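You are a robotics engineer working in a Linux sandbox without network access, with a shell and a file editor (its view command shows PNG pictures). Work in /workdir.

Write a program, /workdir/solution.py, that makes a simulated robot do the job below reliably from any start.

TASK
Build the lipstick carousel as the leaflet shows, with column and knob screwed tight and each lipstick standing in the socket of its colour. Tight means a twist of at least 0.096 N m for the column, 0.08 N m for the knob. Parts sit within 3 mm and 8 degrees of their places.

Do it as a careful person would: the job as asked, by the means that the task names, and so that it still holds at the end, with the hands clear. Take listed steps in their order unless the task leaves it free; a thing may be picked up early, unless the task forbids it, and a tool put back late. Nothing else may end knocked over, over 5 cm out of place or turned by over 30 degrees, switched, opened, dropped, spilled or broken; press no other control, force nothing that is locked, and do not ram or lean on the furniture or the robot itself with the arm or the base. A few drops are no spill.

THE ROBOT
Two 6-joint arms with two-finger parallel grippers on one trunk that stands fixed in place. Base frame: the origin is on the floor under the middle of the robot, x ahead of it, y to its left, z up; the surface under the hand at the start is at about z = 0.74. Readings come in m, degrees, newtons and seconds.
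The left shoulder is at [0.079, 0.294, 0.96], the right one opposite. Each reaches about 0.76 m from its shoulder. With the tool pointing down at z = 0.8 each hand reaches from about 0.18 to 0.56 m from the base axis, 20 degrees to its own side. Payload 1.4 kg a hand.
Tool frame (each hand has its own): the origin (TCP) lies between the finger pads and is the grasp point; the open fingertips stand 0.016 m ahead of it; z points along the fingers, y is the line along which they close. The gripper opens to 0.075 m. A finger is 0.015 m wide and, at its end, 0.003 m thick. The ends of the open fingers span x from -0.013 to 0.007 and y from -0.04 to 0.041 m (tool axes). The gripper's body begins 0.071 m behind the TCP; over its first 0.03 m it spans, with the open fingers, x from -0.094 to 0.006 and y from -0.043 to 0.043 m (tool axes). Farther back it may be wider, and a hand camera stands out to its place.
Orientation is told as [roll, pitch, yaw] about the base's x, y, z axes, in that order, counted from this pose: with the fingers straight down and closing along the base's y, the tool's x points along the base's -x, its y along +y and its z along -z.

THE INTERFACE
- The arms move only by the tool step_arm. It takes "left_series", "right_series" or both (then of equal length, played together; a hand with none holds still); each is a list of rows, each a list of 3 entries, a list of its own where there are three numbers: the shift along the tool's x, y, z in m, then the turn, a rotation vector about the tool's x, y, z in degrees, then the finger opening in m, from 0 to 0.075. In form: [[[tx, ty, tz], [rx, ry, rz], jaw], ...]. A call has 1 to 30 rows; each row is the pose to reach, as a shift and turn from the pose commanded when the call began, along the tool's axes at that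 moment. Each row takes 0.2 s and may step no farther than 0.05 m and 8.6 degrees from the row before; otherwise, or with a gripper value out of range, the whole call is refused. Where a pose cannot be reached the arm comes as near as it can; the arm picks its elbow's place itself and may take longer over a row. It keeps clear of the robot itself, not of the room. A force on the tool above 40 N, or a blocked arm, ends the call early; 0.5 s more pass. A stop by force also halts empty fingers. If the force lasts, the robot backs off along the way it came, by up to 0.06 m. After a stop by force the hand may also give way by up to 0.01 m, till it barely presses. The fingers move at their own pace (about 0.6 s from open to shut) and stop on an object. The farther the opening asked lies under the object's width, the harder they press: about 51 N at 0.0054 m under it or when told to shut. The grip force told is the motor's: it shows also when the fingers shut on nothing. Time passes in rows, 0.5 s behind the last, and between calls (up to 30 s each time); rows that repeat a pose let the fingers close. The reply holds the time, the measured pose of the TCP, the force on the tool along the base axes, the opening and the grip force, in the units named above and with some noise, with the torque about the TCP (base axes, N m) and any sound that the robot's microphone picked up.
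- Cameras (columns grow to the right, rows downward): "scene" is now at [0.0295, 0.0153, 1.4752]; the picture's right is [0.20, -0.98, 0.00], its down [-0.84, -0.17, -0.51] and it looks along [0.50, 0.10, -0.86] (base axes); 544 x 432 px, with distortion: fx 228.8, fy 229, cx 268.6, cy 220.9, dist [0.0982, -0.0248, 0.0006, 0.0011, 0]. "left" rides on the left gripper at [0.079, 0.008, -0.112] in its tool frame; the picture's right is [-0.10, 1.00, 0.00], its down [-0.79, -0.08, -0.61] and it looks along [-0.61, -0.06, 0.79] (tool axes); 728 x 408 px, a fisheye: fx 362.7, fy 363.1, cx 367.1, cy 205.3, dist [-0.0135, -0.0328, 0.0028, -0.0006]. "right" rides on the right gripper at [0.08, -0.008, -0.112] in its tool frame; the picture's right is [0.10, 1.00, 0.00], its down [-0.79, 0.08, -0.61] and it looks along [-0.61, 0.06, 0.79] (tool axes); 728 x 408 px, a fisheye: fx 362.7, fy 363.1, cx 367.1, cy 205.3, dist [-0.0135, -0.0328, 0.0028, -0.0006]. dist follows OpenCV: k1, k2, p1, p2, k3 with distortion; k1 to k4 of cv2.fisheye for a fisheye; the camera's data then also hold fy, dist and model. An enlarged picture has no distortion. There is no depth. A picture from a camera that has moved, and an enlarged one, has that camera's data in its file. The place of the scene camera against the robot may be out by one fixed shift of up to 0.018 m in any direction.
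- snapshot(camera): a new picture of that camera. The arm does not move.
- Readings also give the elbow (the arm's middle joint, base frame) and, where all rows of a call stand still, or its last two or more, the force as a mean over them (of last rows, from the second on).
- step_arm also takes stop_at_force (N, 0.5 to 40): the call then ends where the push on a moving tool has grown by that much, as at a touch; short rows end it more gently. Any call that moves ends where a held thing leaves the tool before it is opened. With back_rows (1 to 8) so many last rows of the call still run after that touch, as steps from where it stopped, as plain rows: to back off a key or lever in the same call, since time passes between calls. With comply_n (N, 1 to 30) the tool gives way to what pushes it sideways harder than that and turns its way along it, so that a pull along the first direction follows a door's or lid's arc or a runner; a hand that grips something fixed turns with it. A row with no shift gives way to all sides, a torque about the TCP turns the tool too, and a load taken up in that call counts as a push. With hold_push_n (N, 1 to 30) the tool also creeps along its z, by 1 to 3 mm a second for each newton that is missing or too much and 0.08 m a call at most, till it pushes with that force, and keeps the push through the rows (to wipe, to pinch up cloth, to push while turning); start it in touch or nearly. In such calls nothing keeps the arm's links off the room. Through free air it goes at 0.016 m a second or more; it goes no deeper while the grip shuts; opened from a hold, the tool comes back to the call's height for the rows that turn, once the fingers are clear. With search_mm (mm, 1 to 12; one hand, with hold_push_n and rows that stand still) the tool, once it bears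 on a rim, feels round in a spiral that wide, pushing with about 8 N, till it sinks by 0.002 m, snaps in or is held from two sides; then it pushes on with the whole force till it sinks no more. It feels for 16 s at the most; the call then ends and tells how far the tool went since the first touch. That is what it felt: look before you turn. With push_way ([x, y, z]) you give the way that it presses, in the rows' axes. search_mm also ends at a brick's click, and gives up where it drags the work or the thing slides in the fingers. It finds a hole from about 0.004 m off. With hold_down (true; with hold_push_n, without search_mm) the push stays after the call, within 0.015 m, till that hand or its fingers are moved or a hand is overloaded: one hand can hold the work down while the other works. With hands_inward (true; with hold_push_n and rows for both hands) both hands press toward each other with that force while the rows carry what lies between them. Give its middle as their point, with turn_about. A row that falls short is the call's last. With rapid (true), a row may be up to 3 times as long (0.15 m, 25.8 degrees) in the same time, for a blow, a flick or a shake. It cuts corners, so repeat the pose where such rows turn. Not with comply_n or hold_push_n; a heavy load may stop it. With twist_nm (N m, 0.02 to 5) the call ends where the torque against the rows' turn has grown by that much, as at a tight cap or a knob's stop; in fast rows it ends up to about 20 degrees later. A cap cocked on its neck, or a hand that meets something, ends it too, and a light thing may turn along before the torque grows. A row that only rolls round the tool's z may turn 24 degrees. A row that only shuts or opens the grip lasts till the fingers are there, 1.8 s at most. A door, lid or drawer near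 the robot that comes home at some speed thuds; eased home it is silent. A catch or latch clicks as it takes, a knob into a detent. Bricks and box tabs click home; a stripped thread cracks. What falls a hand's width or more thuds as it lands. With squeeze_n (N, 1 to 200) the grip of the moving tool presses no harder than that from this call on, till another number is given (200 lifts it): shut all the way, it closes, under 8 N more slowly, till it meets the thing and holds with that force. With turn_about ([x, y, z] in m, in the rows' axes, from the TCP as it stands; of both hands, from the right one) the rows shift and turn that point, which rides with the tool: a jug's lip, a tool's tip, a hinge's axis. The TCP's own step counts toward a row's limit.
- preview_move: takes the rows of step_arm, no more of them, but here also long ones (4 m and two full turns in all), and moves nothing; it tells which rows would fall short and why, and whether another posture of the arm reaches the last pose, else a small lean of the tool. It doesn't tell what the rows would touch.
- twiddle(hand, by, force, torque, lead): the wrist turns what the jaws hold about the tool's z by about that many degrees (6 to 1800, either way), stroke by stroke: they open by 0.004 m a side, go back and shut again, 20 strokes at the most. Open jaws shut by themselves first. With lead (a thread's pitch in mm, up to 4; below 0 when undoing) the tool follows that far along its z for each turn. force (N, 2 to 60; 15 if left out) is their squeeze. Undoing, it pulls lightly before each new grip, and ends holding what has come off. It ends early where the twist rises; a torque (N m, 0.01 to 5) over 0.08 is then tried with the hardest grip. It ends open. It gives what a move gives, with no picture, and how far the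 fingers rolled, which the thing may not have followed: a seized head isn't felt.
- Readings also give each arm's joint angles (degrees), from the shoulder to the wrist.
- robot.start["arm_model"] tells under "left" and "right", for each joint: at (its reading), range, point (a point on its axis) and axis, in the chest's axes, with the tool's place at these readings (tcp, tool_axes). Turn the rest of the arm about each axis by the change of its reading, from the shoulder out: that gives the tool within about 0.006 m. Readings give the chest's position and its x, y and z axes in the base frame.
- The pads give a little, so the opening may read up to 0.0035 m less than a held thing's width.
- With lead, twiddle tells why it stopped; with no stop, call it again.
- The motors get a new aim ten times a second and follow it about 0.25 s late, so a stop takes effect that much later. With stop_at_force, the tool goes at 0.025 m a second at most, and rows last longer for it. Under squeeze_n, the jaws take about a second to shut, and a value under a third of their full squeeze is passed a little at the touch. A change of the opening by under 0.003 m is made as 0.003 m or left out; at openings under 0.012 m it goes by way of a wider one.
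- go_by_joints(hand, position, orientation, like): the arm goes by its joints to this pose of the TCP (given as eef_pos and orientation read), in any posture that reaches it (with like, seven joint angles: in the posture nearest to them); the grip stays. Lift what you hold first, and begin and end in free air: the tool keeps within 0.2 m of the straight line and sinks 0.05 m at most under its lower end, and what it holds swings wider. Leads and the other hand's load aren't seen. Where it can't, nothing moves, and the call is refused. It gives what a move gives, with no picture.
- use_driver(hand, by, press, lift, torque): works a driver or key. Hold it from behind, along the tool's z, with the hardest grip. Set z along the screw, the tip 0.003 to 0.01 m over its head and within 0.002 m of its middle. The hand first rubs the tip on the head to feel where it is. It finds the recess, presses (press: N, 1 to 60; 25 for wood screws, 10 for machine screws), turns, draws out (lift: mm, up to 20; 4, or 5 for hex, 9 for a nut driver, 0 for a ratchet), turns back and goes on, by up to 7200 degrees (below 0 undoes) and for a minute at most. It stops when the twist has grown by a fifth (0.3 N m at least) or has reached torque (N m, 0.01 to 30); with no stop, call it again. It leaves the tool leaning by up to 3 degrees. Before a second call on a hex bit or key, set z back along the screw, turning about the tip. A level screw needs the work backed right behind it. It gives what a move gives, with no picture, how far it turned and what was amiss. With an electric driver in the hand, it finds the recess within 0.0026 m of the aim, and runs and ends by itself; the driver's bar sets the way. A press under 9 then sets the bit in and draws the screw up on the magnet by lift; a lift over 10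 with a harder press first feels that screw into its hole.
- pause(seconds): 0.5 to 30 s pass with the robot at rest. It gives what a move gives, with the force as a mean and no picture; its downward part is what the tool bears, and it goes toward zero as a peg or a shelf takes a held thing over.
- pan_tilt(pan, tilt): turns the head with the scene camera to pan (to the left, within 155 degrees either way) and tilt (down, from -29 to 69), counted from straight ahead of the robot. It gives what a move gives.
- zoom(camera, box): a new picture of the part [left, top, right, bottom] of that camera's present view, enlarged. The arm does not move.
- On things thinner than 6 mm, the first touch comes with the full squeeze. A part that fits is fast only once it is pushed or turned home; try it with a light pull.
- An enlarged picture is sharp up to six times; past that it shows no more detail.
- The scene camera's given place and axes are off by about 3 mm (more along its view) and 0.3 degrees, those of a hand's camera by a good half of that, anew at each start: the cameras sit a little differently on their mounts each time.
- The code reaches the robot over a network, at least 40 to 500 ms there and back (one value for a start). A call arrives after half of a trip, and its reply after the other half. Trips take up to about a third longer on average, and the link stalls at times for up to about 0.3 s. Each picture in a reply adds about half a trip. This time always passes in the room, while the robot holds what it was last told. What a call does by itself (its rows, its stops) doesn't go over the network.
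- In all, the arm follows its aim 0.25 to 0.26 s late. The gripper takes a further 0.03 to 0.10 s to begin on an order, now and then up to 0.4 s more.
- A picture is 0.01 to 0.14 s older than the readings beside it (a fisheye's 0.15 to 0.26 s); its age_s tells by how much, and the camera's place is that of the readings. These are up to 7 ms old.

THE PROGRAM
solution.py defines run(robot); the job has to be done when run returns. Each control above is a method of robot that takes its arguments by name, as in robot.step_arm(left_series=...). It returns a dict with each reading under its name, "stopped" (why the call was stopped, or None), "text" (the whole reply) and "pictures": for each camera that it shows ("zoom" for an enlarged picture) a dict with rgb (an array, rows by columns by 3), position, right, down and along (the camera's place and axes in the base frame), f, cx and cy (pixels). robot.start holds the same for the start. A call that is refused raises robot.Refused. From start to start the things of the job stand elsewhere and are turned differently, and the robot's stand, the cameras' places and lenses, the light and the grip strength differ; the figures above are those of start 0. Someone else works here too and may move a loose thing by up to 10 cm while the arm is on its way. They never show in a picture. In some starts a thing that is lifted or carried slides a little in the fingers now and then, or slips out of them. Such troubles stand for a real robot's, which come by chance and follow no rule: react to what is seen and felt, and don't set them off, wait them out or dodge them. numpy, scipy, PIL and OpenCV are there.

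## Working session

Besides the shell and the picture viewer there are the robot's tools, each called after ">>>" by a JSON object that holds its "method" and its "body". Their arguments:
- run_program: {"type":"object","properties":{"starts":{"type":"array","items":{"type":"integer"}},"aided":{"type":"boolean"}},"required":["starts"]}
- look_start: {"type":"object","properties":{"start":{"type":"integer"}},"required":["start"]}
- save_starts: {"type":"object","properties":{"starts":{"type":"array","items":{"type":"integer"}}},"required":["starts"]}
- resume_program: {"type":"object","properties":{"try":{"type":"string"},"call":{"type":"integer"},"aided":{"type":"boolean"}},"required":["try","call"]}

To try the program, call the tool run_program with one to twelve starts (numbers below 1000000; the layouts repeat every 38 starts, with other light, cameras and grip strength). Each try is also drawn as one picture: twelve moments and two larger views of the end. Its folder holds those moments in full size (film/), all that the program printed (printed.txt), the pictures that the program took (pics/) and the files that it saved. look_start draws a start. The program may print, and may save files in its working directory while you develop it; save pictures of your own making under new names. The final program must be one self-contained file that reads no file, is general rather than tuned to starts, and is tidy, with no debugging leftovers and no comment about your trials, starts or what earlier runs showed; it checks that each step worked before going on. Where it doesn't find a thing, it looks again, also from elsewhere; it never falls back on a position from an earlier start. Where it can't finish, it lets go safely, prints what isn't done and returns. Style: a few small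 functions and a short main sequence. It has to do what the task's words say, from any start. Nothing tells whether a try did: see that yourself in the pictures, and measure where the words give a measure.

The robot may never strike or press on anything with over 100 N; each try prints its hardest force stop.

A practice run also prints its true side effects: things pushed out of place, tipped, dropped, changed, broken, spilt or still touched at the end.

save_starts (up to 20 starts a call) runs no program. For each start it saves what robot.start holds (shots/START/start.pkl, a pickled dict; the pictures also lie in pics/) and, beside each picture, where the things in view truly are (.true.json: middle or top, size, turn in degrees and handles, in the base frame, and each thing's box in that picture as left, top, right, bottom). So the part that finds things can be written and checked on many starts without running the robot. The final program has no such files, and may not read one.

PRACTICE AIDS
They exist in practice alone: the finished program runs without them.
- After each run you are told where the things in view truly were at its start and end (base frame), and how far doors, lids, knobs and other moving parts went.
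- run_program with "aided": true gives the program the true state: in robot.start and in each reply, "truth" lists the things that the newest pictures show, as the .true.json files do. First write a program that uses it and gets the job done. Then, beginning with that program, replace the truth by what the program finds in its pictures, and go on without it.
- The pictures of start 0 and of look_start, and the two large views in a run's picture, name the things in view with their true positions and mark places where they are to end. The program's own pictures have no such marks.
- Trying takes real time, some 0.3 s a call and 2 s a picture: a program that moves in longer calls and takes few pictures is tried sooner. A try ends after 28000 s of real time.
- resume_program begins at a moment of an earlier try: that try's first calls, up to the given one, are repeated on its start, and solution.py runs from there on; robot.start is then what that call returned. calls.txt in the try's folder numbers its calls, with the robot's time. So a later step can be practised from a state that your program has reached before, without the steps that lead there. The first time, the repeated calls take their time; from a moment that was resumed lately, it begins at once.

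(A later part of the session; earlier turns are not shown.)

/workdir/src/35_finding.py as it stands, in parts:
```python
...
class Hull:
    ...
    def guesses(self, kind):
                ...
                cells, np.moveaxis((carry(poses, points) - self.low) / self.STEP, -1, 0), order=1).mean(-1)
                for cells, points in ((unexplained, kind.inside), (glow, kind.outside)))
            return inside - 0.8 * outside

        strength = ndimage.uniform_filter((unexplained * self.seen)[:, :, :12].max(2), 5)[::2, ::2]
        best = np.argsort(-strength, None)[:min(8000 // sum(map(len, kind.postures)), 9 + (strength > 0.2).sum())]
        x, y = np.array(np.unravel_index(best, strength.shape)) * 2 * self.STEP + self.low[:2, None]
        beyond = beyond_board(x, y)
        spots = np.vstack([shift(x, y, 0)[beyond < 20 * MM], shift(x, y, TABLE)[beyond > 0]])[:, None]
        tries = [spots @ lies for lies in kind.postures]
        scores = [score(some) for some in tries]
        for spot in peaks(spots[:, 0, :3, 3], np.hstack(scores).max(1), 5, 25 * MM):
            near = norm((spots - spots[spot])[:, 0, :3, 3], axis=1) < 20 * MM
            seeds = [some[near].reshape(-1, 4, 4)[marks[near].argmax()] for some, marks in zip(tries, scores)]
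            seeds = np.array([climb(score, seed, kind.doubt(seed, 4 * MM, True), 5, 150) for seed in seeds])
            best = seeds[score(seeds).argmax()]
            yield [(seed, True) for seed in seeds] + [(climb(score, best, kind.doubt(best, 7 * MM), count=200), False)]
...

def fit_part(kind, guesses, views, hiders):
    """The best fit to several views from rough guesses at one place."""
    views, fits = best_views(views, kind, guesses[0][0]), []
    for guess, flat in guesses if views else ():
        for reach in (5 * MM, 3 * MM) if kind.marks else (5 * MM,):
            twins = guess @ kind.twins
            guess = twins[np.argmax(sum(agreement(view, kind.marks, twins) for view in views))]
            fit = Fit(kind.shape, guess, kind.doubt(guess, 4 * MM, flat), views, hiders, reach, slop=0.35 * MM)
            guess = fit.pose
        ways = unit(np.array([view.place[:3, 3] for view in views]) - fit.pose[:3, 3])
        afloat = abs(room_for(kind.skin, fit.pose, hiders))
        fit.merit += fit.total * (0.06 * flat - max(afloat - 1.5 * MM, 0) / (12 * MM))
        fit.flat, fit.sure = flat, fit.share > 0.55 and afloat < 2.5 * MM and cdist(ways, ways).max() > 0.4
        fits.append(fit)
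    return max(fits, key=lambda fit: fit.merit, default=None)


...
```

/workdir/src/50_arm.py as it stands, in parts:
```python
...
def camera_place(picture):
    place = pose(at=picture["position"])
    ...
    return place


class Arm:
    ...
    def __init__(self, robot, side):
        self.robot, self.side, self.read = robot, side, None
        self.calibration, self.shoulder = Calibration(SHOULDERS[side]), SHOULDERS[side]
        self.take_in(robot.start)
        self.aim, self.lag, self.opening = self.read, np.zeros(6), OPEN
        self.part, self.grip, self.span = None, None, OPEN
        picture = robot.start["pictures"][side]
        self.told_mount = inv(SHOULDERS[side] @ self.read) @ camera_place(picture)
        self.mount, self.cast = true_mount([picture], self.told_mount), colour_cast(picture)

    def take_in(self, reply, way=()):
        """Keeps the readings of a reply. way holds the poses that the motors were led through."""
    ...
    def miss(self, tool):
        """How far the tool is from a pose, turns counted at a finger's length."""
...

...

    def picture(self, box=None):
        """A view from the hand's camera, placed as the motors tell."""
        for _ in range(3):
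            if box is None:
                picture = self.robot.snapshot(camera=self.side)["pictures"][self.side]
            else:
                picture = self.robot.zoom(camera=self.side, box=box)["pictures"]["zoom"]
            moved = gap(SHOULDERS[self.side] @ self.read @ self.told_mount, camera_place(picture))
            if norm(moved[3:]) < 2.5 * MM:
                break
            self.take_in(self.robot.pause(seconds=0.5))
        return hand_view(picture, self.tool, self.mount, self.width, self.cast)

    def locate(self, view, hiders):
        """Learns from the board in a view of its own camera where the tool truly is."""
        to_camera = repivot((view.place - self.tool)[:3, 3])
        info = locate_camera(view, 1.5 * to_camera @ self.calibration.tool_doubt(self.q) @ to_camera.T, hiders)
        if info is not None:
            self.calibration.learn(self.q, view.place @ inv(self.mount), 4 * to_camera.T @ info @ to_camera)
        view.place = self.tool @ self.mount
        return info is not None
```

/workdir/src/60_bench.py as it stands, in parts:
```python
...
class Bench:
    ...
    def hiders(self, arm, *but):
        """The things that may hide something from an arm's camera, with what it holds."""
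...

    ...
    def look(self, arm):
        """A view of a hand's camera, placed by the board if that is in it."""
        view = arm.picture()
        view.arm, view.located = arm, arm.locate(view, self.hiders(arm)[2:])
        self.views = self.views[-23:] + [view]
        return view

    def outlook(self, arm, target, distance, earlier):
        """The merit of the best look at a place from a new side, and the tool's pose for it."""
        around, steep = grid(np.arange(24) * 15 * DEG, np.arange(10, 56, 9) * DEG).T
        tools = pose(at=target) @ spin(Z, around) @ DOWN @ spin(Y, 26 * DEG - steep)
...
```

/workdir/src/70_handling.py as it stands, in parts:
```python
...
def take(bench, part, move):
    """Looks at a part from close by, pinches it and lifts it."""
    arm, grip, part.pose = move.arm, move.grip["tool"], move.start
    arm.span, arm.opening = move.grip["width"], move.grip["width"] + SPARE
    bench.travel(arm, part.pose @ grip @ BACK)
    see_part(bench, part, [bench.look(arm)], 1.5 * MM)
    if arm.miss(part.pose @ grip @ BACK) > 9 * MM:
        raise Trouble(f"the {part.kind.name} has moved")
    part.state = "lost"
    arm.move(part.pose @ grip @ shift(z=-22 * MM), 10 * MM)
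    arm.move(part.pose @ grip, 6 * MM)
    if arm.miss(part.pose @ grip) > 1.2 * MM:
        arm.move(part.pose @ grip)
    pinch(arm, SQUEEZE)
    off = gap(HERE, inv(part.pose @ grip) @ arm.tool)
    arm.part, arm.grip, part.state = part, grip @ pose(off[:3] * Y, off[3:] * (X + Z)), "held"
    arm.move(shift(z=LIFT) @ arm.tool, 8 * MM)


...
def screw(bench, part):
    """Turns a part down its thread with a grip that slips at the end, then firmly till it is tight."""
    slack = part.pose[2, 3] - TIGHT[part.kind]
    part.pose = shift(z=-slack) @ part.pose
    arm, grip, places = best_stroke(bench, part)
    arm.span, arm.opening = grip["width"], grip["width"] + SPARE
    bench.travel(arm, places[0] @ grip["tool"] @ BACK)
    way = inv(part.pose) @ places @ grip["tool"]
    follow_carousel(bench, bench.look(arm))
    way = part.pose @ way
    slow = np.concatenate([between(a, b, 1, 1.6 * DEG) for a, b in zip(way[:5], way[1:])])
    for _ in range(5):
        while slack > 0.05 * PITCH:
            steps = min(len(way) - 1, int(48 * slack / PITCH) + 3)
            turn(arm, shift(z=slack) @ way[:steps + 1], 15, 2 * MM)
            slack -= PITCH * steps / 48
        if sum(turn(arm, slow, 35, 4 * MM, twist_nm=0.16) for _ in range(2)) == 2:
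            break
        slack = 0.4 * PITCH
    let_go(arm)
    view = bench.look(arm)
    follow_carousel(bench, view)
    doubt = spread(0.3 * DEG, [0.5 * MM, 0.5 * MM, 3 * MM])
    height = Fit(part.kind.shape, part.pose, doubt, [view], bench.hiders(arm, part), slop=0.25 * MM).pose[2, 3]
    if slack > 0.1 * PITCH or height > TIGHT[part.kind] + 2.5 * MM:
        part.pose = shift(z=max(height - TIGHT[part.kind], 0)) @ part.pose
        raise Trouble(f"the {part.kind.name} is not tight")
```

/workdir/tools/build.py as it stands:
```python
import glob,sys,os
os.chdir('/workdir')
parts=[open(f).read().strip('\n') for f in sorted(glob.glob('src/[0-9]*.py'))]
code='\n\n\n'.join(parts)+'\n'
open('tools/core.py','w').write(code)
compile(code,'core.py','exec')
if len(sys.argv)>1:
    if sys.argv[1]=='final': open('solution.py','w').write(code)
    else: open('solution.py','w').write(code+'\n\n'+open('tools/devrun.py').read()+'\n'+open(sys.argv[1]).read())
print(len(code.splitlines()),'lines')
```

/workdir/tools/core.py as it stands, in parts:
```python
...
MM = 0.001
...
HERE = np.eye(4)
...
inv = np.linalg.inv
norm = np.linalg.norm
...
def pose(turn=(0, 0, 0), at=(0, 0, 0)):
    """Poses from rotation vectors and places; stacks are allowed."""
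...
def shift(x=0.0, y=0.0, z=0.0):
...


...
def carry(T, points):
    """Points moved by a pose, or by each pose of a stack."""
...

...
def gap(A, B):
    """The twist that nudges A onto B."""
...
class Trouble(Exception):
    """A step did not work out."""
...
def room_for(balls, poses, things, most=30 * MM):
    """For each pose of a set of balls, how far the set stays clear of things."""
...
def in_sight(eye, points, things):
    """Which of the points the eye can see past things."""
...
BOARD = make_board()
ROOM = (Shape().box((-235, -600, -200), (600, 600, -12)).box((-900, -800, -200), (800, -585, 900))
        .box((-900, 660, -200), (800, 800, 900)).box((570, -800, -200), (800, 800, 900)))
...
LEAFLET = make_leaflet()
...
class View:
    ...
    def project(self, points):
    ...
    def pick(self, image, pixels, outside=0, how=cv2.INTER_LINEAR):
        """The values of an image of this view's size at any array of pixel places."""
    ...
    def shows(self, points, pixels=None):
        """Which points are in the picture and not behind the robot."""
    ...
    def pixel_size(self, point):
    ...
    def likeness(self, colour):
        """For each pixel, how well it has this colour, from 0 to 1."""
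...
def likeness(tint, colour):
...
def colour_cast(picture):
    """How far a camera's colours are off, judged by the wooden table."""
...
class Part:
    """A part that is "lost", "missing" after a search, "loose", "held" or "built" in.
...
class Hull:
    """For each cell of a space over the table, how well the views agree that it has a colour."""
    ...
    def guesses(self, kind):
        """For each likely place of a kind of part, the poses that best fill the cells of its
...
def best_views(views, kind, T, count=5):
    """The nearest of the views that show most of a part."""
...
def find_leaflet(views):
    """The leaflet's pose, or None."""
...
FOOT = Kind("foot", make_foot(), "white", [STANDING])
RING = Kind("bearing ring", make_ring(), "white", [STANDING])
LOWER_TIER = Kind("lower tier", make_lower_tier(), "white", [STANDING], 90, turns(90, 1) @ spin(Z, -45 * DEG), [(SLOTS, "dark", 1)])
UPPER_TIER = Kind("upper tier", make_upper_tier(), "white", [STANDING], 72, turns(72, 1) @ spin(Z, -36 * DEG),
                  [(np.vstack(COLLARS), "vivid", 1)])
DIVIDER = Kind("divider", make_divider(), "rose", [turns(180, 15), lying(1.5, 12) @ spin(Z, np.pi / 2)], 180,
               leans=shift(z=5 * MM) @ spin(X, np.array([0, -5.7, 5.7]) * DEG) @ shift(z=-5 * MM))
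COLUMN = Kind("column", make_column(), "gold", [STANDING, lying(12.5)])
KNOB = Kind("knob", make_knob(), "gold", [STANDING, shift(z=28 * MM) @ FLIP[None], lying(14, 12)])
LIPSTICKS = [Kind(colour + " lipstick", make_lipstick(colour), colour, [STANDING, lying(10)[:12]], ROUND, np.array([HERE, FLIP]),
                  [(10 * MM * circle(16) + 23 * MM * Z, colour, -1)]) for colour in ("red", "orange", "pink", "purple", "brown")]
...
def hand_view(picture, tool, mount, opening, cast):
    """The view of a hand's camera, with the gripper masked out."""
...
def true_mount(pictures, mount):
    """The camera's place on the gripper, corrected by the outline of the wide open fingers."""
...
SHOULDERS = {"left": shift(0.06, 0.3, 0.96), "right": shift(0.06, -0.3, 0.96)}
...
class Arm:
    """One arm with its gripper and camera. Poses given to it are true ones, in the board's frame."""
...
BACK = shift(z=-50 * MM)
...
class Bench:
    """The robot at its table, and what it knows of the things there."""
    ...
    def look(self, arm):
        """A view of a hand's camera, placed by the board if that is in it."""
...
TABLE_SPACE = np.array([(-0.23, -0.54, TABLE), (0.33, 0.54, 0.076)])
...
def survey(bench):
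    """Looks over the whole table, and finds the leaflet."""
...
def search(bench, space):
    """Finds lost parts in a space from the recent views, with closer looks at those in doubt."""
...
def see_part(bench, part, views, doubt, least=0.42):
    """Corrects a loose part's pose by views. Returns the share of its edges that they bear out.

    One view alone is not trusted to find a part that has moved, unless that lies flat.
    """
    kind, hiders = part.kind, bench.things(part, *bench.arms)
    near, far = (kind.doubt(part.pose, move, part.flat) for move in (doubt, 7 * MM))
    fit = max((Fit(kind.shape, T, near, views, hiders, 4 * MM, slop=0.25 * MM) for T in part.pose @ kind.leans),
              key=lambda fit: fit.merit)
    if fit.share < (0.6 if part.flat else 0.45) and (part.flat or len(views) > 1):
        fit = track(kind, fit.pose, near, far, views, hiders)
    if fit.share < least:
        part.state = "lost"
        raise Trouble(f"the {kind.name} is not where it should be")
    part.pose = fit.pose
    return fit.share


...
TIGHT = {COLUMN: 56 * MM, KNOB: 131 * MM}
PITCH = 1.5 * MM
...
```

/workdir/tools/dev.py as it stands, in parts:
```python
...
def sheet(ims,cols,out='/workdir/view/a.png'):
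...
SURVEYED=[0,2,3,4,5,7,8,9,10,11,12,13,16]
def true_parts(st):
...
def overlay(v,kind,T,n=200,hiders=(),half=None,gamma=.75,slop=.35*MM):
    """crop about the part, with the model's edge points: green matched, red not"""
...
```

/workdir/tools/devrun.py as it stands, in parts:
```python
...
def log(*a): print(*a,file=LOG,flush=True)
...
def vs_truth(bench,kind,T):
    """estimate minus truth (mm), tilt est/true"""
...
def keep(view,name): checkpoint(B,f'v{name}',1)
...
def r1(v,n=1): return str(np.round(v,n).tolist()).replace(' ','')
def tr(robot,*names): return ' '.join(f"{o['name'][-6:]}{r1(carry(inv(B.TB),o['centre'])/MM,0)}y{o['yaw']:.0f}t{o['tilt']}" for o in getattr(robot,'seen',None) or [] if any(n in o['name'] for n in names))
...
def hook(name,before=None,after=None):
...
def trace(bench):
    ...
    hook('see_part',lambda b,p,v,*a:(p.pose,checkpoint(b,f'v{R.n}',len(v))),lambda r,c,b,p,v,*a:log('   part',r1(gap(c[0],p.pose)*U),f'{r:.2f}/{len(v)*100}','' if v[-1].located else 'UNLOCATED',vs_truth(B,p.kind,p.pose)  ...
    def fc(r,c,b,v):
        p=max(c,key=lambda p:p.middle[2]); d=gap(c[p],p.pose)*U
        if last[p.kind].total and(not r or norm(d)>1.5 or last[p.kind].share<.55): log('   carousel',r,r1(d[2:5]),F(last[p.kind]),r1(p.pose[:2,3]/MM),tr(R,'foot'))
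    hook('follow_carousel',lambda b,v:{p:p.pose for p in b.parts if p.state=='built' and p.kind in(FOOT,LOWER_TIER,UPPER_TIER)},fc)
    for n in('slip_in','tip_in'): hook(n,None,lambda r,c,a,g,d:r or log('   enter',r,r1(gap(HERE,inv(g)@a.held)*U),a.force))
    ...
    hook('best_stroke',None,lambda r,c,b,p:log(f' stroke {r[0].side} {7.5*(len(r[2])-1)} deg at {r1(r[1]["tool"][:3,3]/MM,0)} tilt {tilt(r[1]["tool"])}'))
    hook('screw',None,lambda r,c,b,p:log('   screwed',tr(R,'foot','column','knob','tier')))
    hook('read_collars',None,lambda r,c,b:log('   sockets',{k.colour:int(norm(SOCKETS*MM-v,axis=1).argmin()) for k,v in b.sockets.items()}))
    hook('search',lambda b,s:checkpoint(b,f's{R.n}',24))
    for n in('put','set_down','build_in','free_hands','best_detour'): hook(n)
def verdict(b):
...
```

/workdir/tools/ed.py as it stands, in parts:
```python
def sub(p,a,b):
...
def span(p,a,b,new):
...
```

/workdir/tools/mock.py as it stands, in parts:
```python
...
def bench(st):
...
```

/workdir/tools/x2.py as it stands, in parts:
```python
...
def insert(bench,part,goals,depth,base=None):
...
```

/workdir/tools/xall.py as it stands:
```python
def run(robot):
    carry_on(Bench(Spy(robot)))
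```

```bash
cd /workdir; export PYTHONPATH=$PYTHONPATH:/workdir/tools OMP_NUM_THREADS=1; cat > /tmp/e.py <<'E'
from ed import *
sub('src/35_finding.py','''[beyond < 20 * MM]''','''[beyond < 5 * MM]''')
sub('src/35_finding.py','''def fit_part(kind, guesses, views, hiders):''','''def colour_share(kind, T, views, hiders):
    """How well the views have a part's colour where it would be in sight; 1 if hardly any would be."""
    points, matches = carry(T, kind.inside), []
    for view in views:
        shown = points[view.shows(points)]
        shown = shown[in_sight(view.place[:3, 3], shown, hiders)]
        matches += list(view.pick(view.likeness(kind.colour), view.project(shown)))
    return np.mean(matches) if len(matches) > 40 else 1


def fit_part(kind, guesses, views, hiders):''')
sub('src/35_finding.py','''        afloat = abs(room_for(kind.skin, fit.pose, hiders))
        fit.merit += fit.total * (0.06 * flat - max(afloat - 1.5 * MM, 0) / (12 * MM))
        fit.flat, fit.sure = flat, fit.share > 0.55 and afloat < 2.5 * MM and cdist(ways, ways).max() > 0.4
''','''        afloat, colour = abs(room_for(kind.skin, fit.pose, hiders)), colour_share(kind, fit.pose, views, hiders)
        fit.merit += fit.total * (0.06 * flat - max(afloat - 1.5 * MM, 0) / (12 * MM) - max(0.45 - colour, 0))
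        fit.sure = fit.share > 0.55 and afloat < 2.5 * MM and colour > 0.38 and cdist(ways, ways).max() > 0.4
        fit.flat = flat
''')
span('src/50_arm.py','    def picture(self, box=None):','    def locate(','''    def picture(self):
        """A view from the hand's camera once the arm has come to rest, placed as the motors tell."""
        for _ in range(8):
            before = self.tool
            self.take_in(self.robot.pause(seconds=0.5))
            if self.miss(before) < 0.5 * MM:
                break
        picture = self.robot.snapshot(camera=self.side)["pictures"][self.side]
        return hand_view(picture, self.tool, self.mount, self.width, self.cast)

''')
sub('src/50_arm.py','''        self.told_mount = inv(SHOULDERS[side] @ self.read) @ camera_place(picture)
        self.mount, self.cast = true_mount([picture], self.told_mount), colour_cast(picture)
''','''        self.mount = true_mount([picture], inv(SHOULDERS[side] @ self.read) @ camera_place(picture))
        self.cast = colour_cast(picture)
''')
sub('src/60_bench.py','''        """A view of a hand's camera, placed by the board if that is in it."""
''','''        """A view of a hand's camera, placed by the board if that is in it.

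        Loose parts that it should show and does not are lost.
        """
''')
sub('src/60_bench.py','''        self.views = self.views[-23:] + [view]
''','''        self.views = self.views[-23:] + [view]
        for part in self.parts:
            if part.state == "loose" and view.pixel_size(part.middle) < 1.1 * MM:
                if colour_share(part.kind, part.pose, [view], self.hiders(arm, part)) < 0.12:
                    part.state = "lost"
''')
sub('src/70_handling.py','''    if arm.miss(part.pose @ grip @ BACK) > 9 * MM:
        raise Trouble(f"the {part.kind.name} has moved")
''','''    if arm.miss(part.pose @ grip @ BACK) > 9 * MM or any(other.state == "lost" for other in bench.parts):
        raise Trouble("things have moved")
''')
sub('src/70_handling.py','''    slack = part.pose[2, 3] - TIGHT[part.kind]
    part.pose = shift(z=-slack) @ part.pose
''','''    slack = part.pose[2, 3] - TIGHT[part.kind]
    part.pose, slack = shift(z=-slack) @ part.pose, slack + 0.5 * PITCH
''')
E
cat tools/ed.py; python /tmp/e.py; grep -n "box\b\|told_mount" src/[4-8]* | head
```

```text
def sub(p,a,b):
    p='/workdir/'+p; s=open(p).read(); assert s.count(a)==1,(p,a,s.count(a)); open(p,'w').write(s.replace(a,b))
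def span(p,a,b,new):
    p='/workdir/'+p; s=open(p).read(); i=s.index(a); j=s.index(b,i) if b else len(s); open(p,'w').write(s[:i]+new+s[j:])
src/60_bench.py:3:LOW_SPACE = (Shape().box((-235, -560, -200), (300, 560, 95)), HERE)
src/60_bench.py:4:UNKNOWN_LEAFLET = (Shape().box((0, -400, -300), (300, 400, 0)), shift(0.115) @ SLOPE)
```

```bash
cd /workdir; export PYTHONPATH=$PYTHONPATH:/workdir/tools OMP_NUM_THREADS=1; cat > /tmp/e.py <<'E'
from ed import *
sub('src/65_search.py','''    part.pose = fit.pose
    return fit.share''','''    part.state, part.pose = "loose", fit.pose
    return fit.share''')
sub('tools/devrun.py','''    for n in('put','set_down',''','''    told=set(); look=Bench.look; pic=Arm.picture
    def look2(b,arm):
        was=[p for p in b.parts if p.state=='loose']; v=look(b,arm)
        for p in was:
            if p.state=='lost': log(f' !! call {R.n} gone: {p.kind.name}',vs_truth(b,p.kind,p.pose)); keep(v,R.n)
        if all(p.pose is not None for p in b.parts):
            for o in getattr(R,'seen',None) or []:
                c=carry(inv(b.TB),o['centre']); L=[((arm.held if arm.part is p else p.pose)@p.kind.middle)[:3,3] for p in b.parts if o['name'] in p.kind.name]
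                key=(o['name'],*np.round(c/(6*MM)))
                if L and min(norm(c-m) for m in L)>4*MM and key not in told: told.add(key); log(f'   TRUTH call {R.n} {o["name"]} at {r1(c/MM,0)} t{o["tilt"]} off {min(norm(c-m) for m in L)/MM:.0f}')
        return v
    def pic2(a):
        n,T=R.n,a.tool; v=pic(a)
        if R.n>n+2: log(f'   creep call {n}',R.n-n-1,r1(gap(T,a.tool)*U))
        return v
    Bench.look=look2; Arm.picture=pic2
    for n in('put','set_down',''')
sub('tools/devrun.py','''    hook('screw',None,''','''    hook('screw',lambda b,p:log('   before',tr(R,p.kind.name)),''')
E
python /tmp/e.py; python tools/build.py tools/xall.py; cat tools/sum.py; cat > tools/t_search.py <<'E'
from dev import *
import core
class FB:
    arms=[]
    def things(s,*but): return s.fixed+[(p.kind.shape,p.pose) for p in s.parts if p.state in('loose','built') and p not in but]
    def look_at(s,*a): s.looks+=1
for st in ([int(a) for a in sys.argv[1:]] or SURVEYED):
    t=time.process_time(); b=FB(); b.looks=0; b.views=[v for v in survey(st)['views'] if v.located]; tp=true_parts(st)
    b.fixed=[(BOARD,HERE),(ROOM,HERE),(LEAFLET,find_leaflet(b.views))]
    b.parts=[Part(kind) for kind in [DIVIDER] * 4 + LIPSTICKS + [LOWER_TIER, UPPER_TIER, COLUMN, KNOB, RING]]+[Part(FOOT,'built',HERE)]
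    search(b,TABLE_SPACE); s=''
    for p in b.parts[:-1]:
        if p.state=='lost': s+=f' {p.kind.name} lost;'; continue
        n,tc,tt,ty=min([q for q in tp if q[0] in p.kind.name],key=lambda q:norm(q[1]-p.middle)); e=norm(tc-p.middle)/MM; tl=np.degrees(np.arccos(p.pose[2,2]))
        if e>2.5 or abs(tl-tt)>4: s+=f' {p.kind.name} {e:.1f} {tl:.0f}/{tt};'
    print(st,s,'looks',b.looks,'cpu %.0f'%(time.process_time()-t),flush=True)
E
(python tools/t_search.py 0 2 3 4 5 7 & python tools/t_search.py 8 9 10 11 12 13 16; wait)
```

```text
2082 lines
# compact anomalies of runs: sum.py prefix...
import sys,glob,re,ast
for pre in sys.argv[1:]:
  for d in sorted(glob.glob(f'/workdir/runs/{pre}*')):
    try: L=open(d+'/log.txt').read().splitlines()
    except OSError: continue
    print('==',d.split('/')[-1],L[-1][:40] if L else '', '|', sum(l.startswith(' take') for l in L),'takes', open(d+'/printed.txt').read().strip()[-150:])
    step=''; shown=None; take=''
    for l in L:
        if l.startswith('##'): step=' '.join(l.split()[1:-2]); continue
        if l.startswith(' take'): take=l
        odd=l.startswith(' !!') or 'enter False' in l or 'pinch' in l or 'firm no' in l or (l.startswith('   dabs') and l.split()[1].count(',')>2) or 'Error' in l or 'made room' in l or ('stopped' in l and 'torque' not in l) or (l.startswith(' found') and step)
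        m=re.search(r'(grip|part) .*? ([\d.]+)/(\d+).*\((\[.*\]), ([\d.]+), (\d+)\)',l)
        if m:
            e=ast.literal_eval(m[4]); m=[m[0],m[1],m[2],m[3],m[4],m[5],m[6]]; odd|=max(map(abs,e))>2.9 or abs(float(m[5])-int(m[6]))%180>3.5 and abs(abs(float(m[5])-int(m[6]))-180)>3.5 or (float(m[2])<.45 and int(m[3])>20)
        if 'carousel False' in l and not re.search(r'/\d\d? ',l): odd=True
        if odd:
            if shown!=step: print(' #',step); shown=step
            print(re.sub(r'\.0\b','',l.replace('UNLOCATED','U').replace(', ',','))[:170])
8  looks 0 cpu 25
0  pink lipstick lost; looks 3 cpu 39
9  looks 0 cpu 15
2  looks 0 cpu 14
10  looks 0 cpu 16
11  column lost; looks 3 cpu 25
3  looks 0 cpu 31
12  looks 0 cpu 15
4  looks 2 cpu 31
13  knob lost; looks 3 cpu 32
5  looks 0 cpu 14
16  red lipstick 13.1 20/0; looks 0 cpu 26
7  divider lost; looks 3 cpu 49
```

```bash
cd /workdir; export PYTHONPATH=$PYTHONPATH:/workdir/tools OMP_NUM_THREADS=1; cat > /tmp/a.py <<'E'
from dev import *
st=16; V=[v for v in survey(st)['views'] if v.located]; tp=true_parts(st)
print([(n[:4],(c/MM).round(),t) for n,c,t,y in tp if n=='lipstick'])
things=[(BOARD,HERE),(ROOM,HERE),(LEAFLET,find_leaflet(V)),(FOOT.shape,HERE)]
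h=Hull(V,*TABLE_SPACE,things); k=LIPSTICKS[0]; ims=[]
for rep in range(2):
  for i,g in enumerate(h.guesses(k)):
    if i>0: break
    for gg in g:
        f=fit_part(k,[gg],V,things)
        if f: print(((gg[0]@k.middle)[:3,3]/MM).round(),((f.pose@k.middle)[:3,3]/MM).round(),round(np.degrees(np.arccos(f.pose[2,2]))),round(f.share,2),f.total,round(f.merit),f.sure,f.flat,round(colour_share(k,f.pose,best_views(V,k,f.pose),things),2))
        if f and not rep: ims+=[overlay(v,k,f.pose,200,half=.06) for v in (best_views(V,k,f.pose)*5)[:5]]
sheet(ims,5)
E
python /tmp/a.py
```

```text
[('lips', array([ -30., -385.,   36.]), 0), ('lips', array([ 13., 211.,  36.]), 0), ('lips', array([ 128., -283.,   24.]), 0), ('lips', array([95., 16., 36.]), 0), ('lips', array([  66., -160.,   36.]), 0)]
[ -27. -372.   36.] [ -27. -371.   36.] 0 0.21 135 -11 False True 0.47
[ -22. -363.   10.] [ -26. -364.   10.] 90 0.14 132 -55 False True 0.18
[ -27. -372.   35.] [ -27. -372.   36.] 21 0.55 130 26 False False 0.61
[ -27. -372.   36.] [ -27. -371.   36.] 0 0.22 135 -9 False True 0.47
[ -22. -363.   10.] [ -26. -364.   10.] 90 0.14 132 -55 False True 0.18
[ -28. -372.   36.] [ -28. -372.   36.] 22 0.45 133 13 False False 0.62
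```

View /workdir/view/a.png

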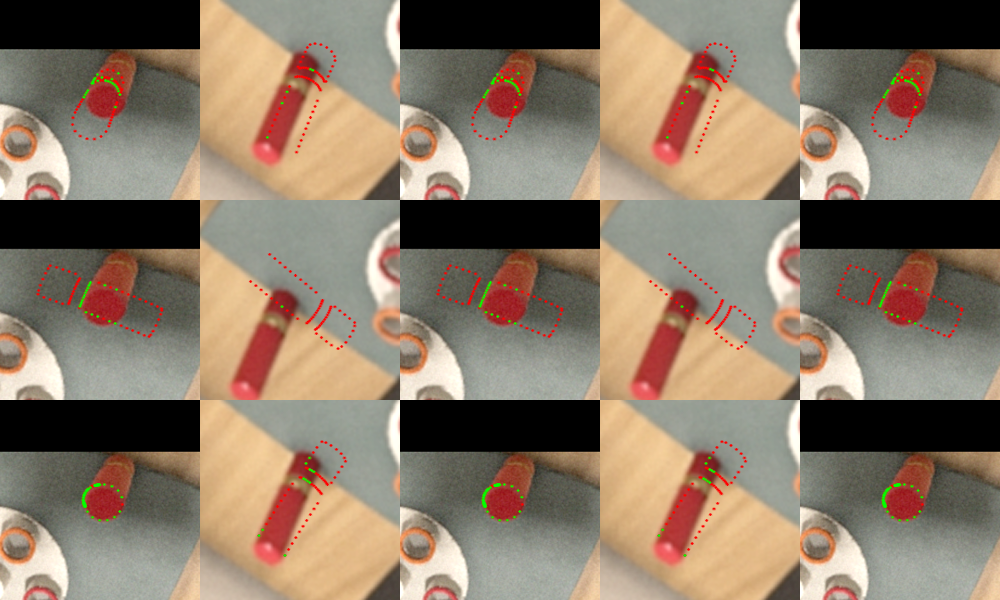

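```bash
cd /workdir; export PYTHONPATH=$PYTHONPATH:/workdir/tools OMP_NUM_THREADS=1; cat > /tmp/e.py <<'E'
from ed import *
sub('src/35_finding.py','''        fit.sure = fit.share > 0.55 and afloat < 2.5 * MM and colour > 0.38 and cdist(ways, ways).max() > 0.4
        fit.flat = flat
''','''        well_seen = cdist(ways, ways).max() > 0.4 and (len(views) > 3 or flat and fit.share > 0.7)
        fit.flat, fit.sure = flat, well_seen and fit.share > 0.55 and afloat < 2.5 * MM and colour > 0.38
''')
E
python /tmp/e.py; python tools/build.py tools/xall.py; (python tools/t_search.py 0 2 3 4 5 7 & python tools/t_search.py 8 9 10 11 12 13 16; wait)
```

```text
2082 lines
8  looks 0 cpu 25
0  pink lipstick lost; looks 3 cpu 40
9  looks 0 cpu 15
2  looks 0 cpu 14
10  looks 0 cpu 16
11  column lost; looks 3 cpu 25
3  looks 0 cpu 33
12  looks 0 cpu 15
4  looks 2 cpu 31
13  knob lost; looks 3 cpu 31
5  looks 0 cpu 13
16  red lipstick lost; looks 3 cpu 35
7  divider lost; lower tier lost; looks 6 cpu 66
```

>>> {"method": "run_program", "body": {"starts": [4,5,6,7], "aided": true}}

```text
start 4: the program ran to its end; ended at 3109 s after 1263 calls; force stops 0; side effects: none; picture: runs/028_start4/film.png
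truly, at the start (base frame, m): bearing ring middle [0.45, 0.18, 0.756], turned 31.0 degrees; lower tier middle [0.45, 0.357, 0.767], turned -171.0 degrees; divider middle [0.528, 0.218, 0.782], turned 0.0 degrees; divider middle [0.528, 0.188, 0.782], turned 0.0 degrees; divider middle [0.528, 0.158, 0.782], turned 0.0 degrees; divider middle [0.528, 0.128, 0.782], turned 0.0 degrees; upper tier middle [0.589, -0.264, 0.763], turned -88.0 degrees; lipstick middle [0.444, -0.062, 0.788], turned 101.0 degrees; lipstick middle [0.322, 0.057, 0.75], turned -96.0 degrees; lipstick middle [0.33, -0.166, 0.776], turned 100.0 degrees; lipstick middle [0.616, 0.133, 0.759], turned 86.0 degrees; lipstick middle [0.613, -0.025, 0.768], turned 69.0 degrees; column middle [0.443, -0.104, 0.764], turned 19.0 degrees; knob middle [0.578, 0.026, 0.766], turned -140.0 degrees; carousel foot middle [0.48, 0.04, 0.785], turned -90.0 degrees; carousel board middle [0.48, 0.04, 0.752], turned -90.0 degrees
truly, at the end (base frame, m): lower tier middle [0.487, 0.045, 0.791], turned 140.0 degrees; divider middle [0.457, 0.009, 0.811], turned -130.0 degrees; divider middle [0.514, 0.082, 0.811], turned -130.0 degrees; divider middle [0.522, 0.015, 0.811], turned -39.0 degrees; divider middle [0.451, 0.074, 0.811], turned -40.0 degrees; upper tier middle [0.487, 0.045, 0.87], turned -88.0 degrees; lipstick middle [0.444, -0.062, 0.788], turned 101.0 degrees; lipstick middle [0.322, 0.057, 0.75], turned -96.0 degrees; lipstick middle [0.33, -0.166, 0.776], turned 100.0 degrees; lipstick middle [0.616, 0.134, 0.758], turned 86.0 degrees; lipstick middle [0.613, -0.024, 0.767], turned 70.0 degrees; column middle [0.486, 0.045, 0.851], turned 171.0 degrees; knob middle [0.486, 0.045, 0.897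], turned 166.0 degrees; carousel foot middle [0.486, 0.045, 0.785], turned -124.0 degrees; carousel board middle [0.48, 0.04, 0.752], turned -90.0 degrees
trouble 21 things have moved

start 5: the program ran to its end; ended at 2098 s after 949 calls; force stops 0; side effects: none; picture: runs/028_start5/film.png
truly, at the start (base frame, m): bearing ring middle [0.363, 0.102, 0.756], turned -96.0 degrees; lower tier middle [0.411, 0.305, 0.767], turned 5.0 degrees; divider middle [0.428, 0.168, 0.782], turned 0.0 degrees; divider middle [0.428, 0.138, 0.782], turned 0.0 degrees; divider middle [0.428, 0.108, 0.782], turned 0.0 degrees; divider middle [0.428, 0.078, 0.782], turned 0.0 degrees; upper tier middle [0.34, -0.352, 0.764], turned 146.0 degrees; lipstick middle [0.425, -0.103, 0.788], turned -9.0 degrees; lipstick middle [0.466, -0.08, 0.788], turned -19.0 degrees; lipstick middle [0.516, -0.212, 0.755], turned 48.0 degrees; lipstick middle [0.23, -0.103, 0.75], turned -91.0 degrees; lipstick middle [0.446, -0.17, 0.788], turned -90.0 degrees; column middle [0.274, -0.153, 0.764], turned 78.0 degrees; knob middle [0.318, -0.2, 0.766], turned -90.0 degrees; carousel foot middle [0.38, -0.01, 0.785], turned -90.0 degrees; carousel board middle [0.38, -0.01, 0.752], turned -90.0 degrees
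truly, at the end (base frame, m): lower tier middle [0.414, -0.012, 0.791], turned -174.0 degrees; divider middle [0.419, -0.057, 0.811], turned -84.0 degrees; divider middle [0.369, -0.02, 0.811], turned -174.0 degrees; divider middle [0.407, 0.032, 0.811], turned -84.0 degrees; divider middle [0.46, -0.01, 0.811], turned -174.0 degrees; upper tier middle [0.415, -0.012, 0.87], turned 114.0 degrees; lipstick middle [0.453, 0.005, 0.899], turned -85.0 degrees; lipstick middle [0.41, 0.03, 0.899], turned -109.0 degrees; lipstick middle [0.374, -0.004, 0.899], turned 39.0 degrees; lipstick middle [0.394, -0.049, 0.899], turned 26.0 degrees; lipstick middle [0.443, -0.043, 0.899], turned -62.0 degrees; column middle [0.415, -0.013, 0.851], turned -173.0 degrees; knob middle [0.415, -0.013, 0.897], turned 119.0 degrees; carousel board middle [0.38, -0.01, 0.752], turned -90.0 degrees; carousel foot middle [0.415, -0.013, 0.785], turned -164.0 degrees
trouble 26 the divider does not get into its seat

start 6: the program ran to its end; ended at 2690 s after 1364 calls; force stops 1, the hardest at 40 N; side effects: carousel lipstick pink is still touched; picture: runs/028_start6/film.png
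truly, at the start (base frame, m): bearing ring middle [0.418, 0.158, 0.756], turned -90.0 degrees; lower tier middle [0.396, 0.291, 0.767], turned -81.0 degrees; divider middle [0.528, 0.218, 0.782], turned 0.0 degrees; divider middle [0.528, 0.188, 0.782], turned 0.0 degrees; divider middle [0.528, 0.158, 0.782], turned 0.0 degrees; divider middle [0.528, 0.128, 0.782], turned 0.0 degrees; upper tier middle [0.448, -0.24, 0.764], turned -87.0 degrees; lipstick middle [0.617, -0.105, 0.75], turned -93.0 degrees; lipstick middle [0.615, 0.027, 0.761], turned 49.0 degrees; lipstick middle [0.546, -0.172, 0.788], turned -90.0 degrees; lipstick middle [0.462, -0.124, 0.788], turned -95.0 degrees; lipstick middle [0.45, -0.386, 0.75], turned 0.0 degrees; column middle [0.392, -0.06, 0.764], turned 126.0 degrees; knob middle [0.403, -0.121, 0.766], turned -5.0 degrees; carousel foot middle [0.48, 0.04, 0.785], turned -90.0 degrees; carousel board middle [0.48, 0.04, 0.752], turned -90.0 degrees
truly, at the end (base frame, m): lower tier middle [0.487, 0.033, 0.791], turned 122.0 degrees; divider middle [0.527, 0.055, 0.811], turned 32.0 degrees; divider middle [0.448, 0.009, 0.811], turned 32.0 degrees; divider middle [0.463, 0.072, 0.811], turned -58.0 degrees; upper tier middle [0.488, 0.033, 0.87], turned 13.0 degrees; lipstick middle [0.497, -0.008, 0.899], turned -45.0 degrees; lipstick middle [0.53, 0.03, 0.899], turned -13.0 degrees; lipstick middle [0.411, -0.331, 0.909], turned 82.0 degrees; lipstick middle [0.429, -0.121, 0.762], turned -86.0 degrees; lipstick middle [0.451, -0.388, 0.75], turned 0.0 degrees; knob middle [0.487, 0.033, 0.897], turned -19.0 degrees; carousel board middle [0.483, 0.038, 0.752], turned -90.0 degrees; carousel leaflet middle [0.747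, -0.035, 0.873], turned -83.0 degrees
trouble 23 there is no place to set the pink lipstick down

start 7: the program ran to its end; ended at 1001 s after 407 calls; force stops 0; side effects: carousel divider is still touched; carousel column is still touched; picture: runs/028_start7/film.png
truly, at the start (base frame, m): bearing ring middle [0.51, -0.06, 0.756], turned 95.0 degrees; lower tier middle [0.681, 0.074, 0.767], turned -24.0 degrees; divider middle [0.598, -0.078, 0.782], turned -45.0 degrees; divider middle [0.577, -0.099, 0.782], turned -45.0 degrees; divider middle [0.556, -0.12, 0.782], turned -45.0 degrees; divider middle [0.535, -0.141, 0.782], turned -45.0 degrees; upper tier middle [0.296, -0.476, 0.762], turned -22.0 degrees; lipstick middle [0.293, -0.295, 0.788], turned -118.0 degrees; lipstick middle [0.444, 0.029, 0.75], turned 45.0 degrees; lipstick middle [0.224, -0.377, 0.788], turned 153.0 degrees; lipstick middle [0.337, -0.211, 0.788], turned 149.0 degrees; lipstick middle [0.199, -0.194, 0.75], turned -133.0 degrees; column middle [0.271, -0.194, 0.764], turned -9.0 degrees; knob middle [0.466, -0.278, 0.766], turned 135.0 degrees; carousel foot middle [0.438, -0.17, 0.785], turned -135.0 degrees; carousel board middle [0.438, -0.17, 0.752], turned -135.0 degrees
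truly, at the end (base frame, m): bearing ring middle [0.429, -0.16, 0.772], turned -73.0 degrees; lower tier middle [0.429, -0.16, 0.791], turned -123.0 degrees; divider middle [0.39, -0.135, 0.811], turned -33.0 degrees; divider middle [0.558, -0.136, 0.947], turned -38.0 degrees; divider middle [0.469, -0.183, 0.811], turned -33.0 degrees; divider middle [0.456, -0.123, 0.811], turned 57.0 degrees; upper tier middle [0.297, -0.47, 0.762], turned -20.0 degrees; lipstick middle [0.326, -0.323, 0.762], turned -126.0 degrees; lipstick middle [0.427, 0.042, 0.75], turned 47.0 degrees; lipstick middle [0.269, -0.393, 0.762], turned -104.0 degrees; lipstick middle [0.34, -0.262, 0.762], turned 42.0 degrees; lipstick middle [-0.017, -0.423, 0.75], turned -133.0 degrees; column middle [0.11, 0.043, 0.152], turned -162.0 degrees; knob middle [0.513, -0.321, 0.754], turned 47.0 degrees; carousel foot middle [0.428, -0.159, 0.785], turned -133.0 degrees; carousel board middle [0.428, -0.159, 0.752], turned -133.0 degrees
trouble 13 there is no place to set the divider down
```

```bash
cd /workdir
python - <<'E'
import sys; sys.path.insert(0,'tools')
from ed import *
sub('tools/sum.py',"odd=l.startswith(' !!') or","odd=l.startswith(' !!') or 'TRUTH' in l or 'creep' in l or")
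E
python tools/sum.py 028_start4 | head -90
```

```text
== 028_start4  !! take call 1262: things have moved | 19 takes trouble 21 things have moved
 # 
   creep call 16 2 [-0.1,0.1,0.2,-0,-0.4,-0.6]
   made room knob
 # 9 build_in lower tier call 141
   creep call 149 2 [0.1,0.1,0.1,-0.7,0.5,-1]
 # 11 build_in divider call 190
   dabs [1.5,4.4,1,1.9,4.8,0.5,4.9,0.7,0.7] [0,0,0]
   enter False [-0.3,-10.3,0,6.8,-2.7,13.7] [ 4.2 -3.   5.9]
 # 14 check divider call 293
   creep call 294 2 [0.1,0.1,-0,-0.4,0.4,-0.4]
 # 15 build_in column call 307
   dabs [3.2,3.8,4.1,3.1,5.9,3,5,3,2.7,4.9] [0,0,0]
   enter False [0.6,-0.6,-0.3,-0.7,-0.3,1.2] [-0.1  1.   1.2]
   dabs [2.8,4.7,2.9,3.2,4.1,2.7,8.2] [0.5,0.3,2.8]
 # 17 build_in upper tier call 470
 !! call 481 gone: purple lipstick ([-0.8,-1,0.6],73.7,74)
   grip [0.7,-0.6,0.5,0.1,0.2,0.4] 0.44/367  ([0.1,-1.7,-0.4],0.9,0)
 # 18 build_in knob call 497
 found call 510 [('purple','l','[135,94,7]',75,0)]
 !! call 520 gone: brown lipstick ([0.1,-0.3,0.9],55.9,57)
 # 19 screw knob call 533
 found call 546 [('brown ','l','[133,-65,16]',57,0)]
 !! call 550 gone: purple lipstick ([-0.9,0.1,0.4],74.6,74)
   firm no stop
   firm no stop
   firm no stop
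   firm no stop
   firm no stop
   firm no stop
   firm no stop
 !! screw call 738: the knob is not tight
 !! call 744 gone: red lipstick ([-0.1,-0.1,0.7],0,0)
   creep call 748 2 [-0.1,-0.3,0.1,1,-0.5,0.9]
 found call 758 [('purple','l','[136,95,7]',74,0)]
   firm no stop
   firm no stop
   firm no stop
   firm no stop
   firm no stop
   firm no stop
   firm no stop
   firm no stop
 !! call 862 gone: purple lipstick ([-0.1,0.6,-0.5],73.7,75)
 !! screw call 862: the knob is not tight
 !! call 868 gone: red lipstick ([0.4,0.2,0.5],0.1,0)
 found call 909 [('purple','l','[135,95,7]',76,0)]
 !! call 912 gone: purple lipstick ([-0.7,0.7,0.1],75.5,75)
   firm no stop
   firm no stop
   firm no stop
 # 20 read_collars () call 988
 !! call 994 gone: red lipstick ([0.3,0.5,0.3],0,0)
 found call 1032 [('purple','l','[136,95,6]',75,0)]
 # 21 build_in red lipstick call 1038
 !! call 1041 gone: purple lipstick ([-0,0.6,0.3],74.9,76)
 !! take call 1041: things have moved
 !! call 1047 gone: red lipstick ([0.6,0.3,0.4],0.1,0)
 found call 1061 [('purple','l','[135,94,7]',76,0)]
 !! call 1065 gone: purple lipstick ([-0.5,0.4,0.8],75.8,76)
 !! call 1065 gone: brown lipstick ([0.4,-0.8,0.8],56.8,58)
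 !! take call 1065: things have moved
   creep call 1066 2 [0.2,0.2,-0,-0.4,0.4,-1]
 !! call 1072 gone: red lipstick ([0.1,-0,0.6],0,0)
 !! call 1088 gone: purple lipstick ([-0.3,0.5,0.8],75.8,76)
 found call 1119 [('purple','l','[135,94,7]',75,0),('brown ','l','[133,-65,16]',57,0)]
 !! call 1122 gone: purple lipstick ([-0.9,0.3,0.7],75,76)
 !! take call 1122: things have moved
 !! call 1128 gone: red lipstick ([0.3,0.5,0.9],0.1,0)
 found call 1166 [('purple','l','[136,94,6]',74,0)]
 !! call 1169 gone: purple lipstick ([-0.2,0.4,-0.3],74.2,76)
 !! take call 1169: things have moved
 !! call 1175 gone: red lipstick ([0.3,0.3,0.6],0,0)
 found call 1188 [('purple','l','[135,95,6]',75,0)]
 !! call 1192 gone: purple lipstick ([-0.6,0.5,0.3],75.2,76)
 !! take call 1192: things have moved
 !! call 1198 gone: red lipstick ([0.3,0.1,0.5],0,0)
 found call 1211 [('purple','l','[135,95,7]',76,0)]
 !! call 1215 gone: purple lipstick ([-0.6,0.9,0.7],75.9,76)
 !! take call 1215: things have moved
 !! call 1221 gone: red lipstick ([0.5,0.1,0.4],0.1,0)
 found call 1234 [('purple','l','[136,94,7]',76,0)]
 !! call 1238 gone: purple lipstick ([-0.4,0.2,0.7],76.2,76)
 !! take call 1238: things have moved
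 !! call 1244 gone: red lipstick ([-0,-0.1,1],0.1,0)
 found call 1257 [('purple','l','[135,94,7]',75,0)]
 !! call 1262 gone: purple lipstick ([-1,0.5,0.7],75.2,76)
 !! take call 1262: things have moved
```

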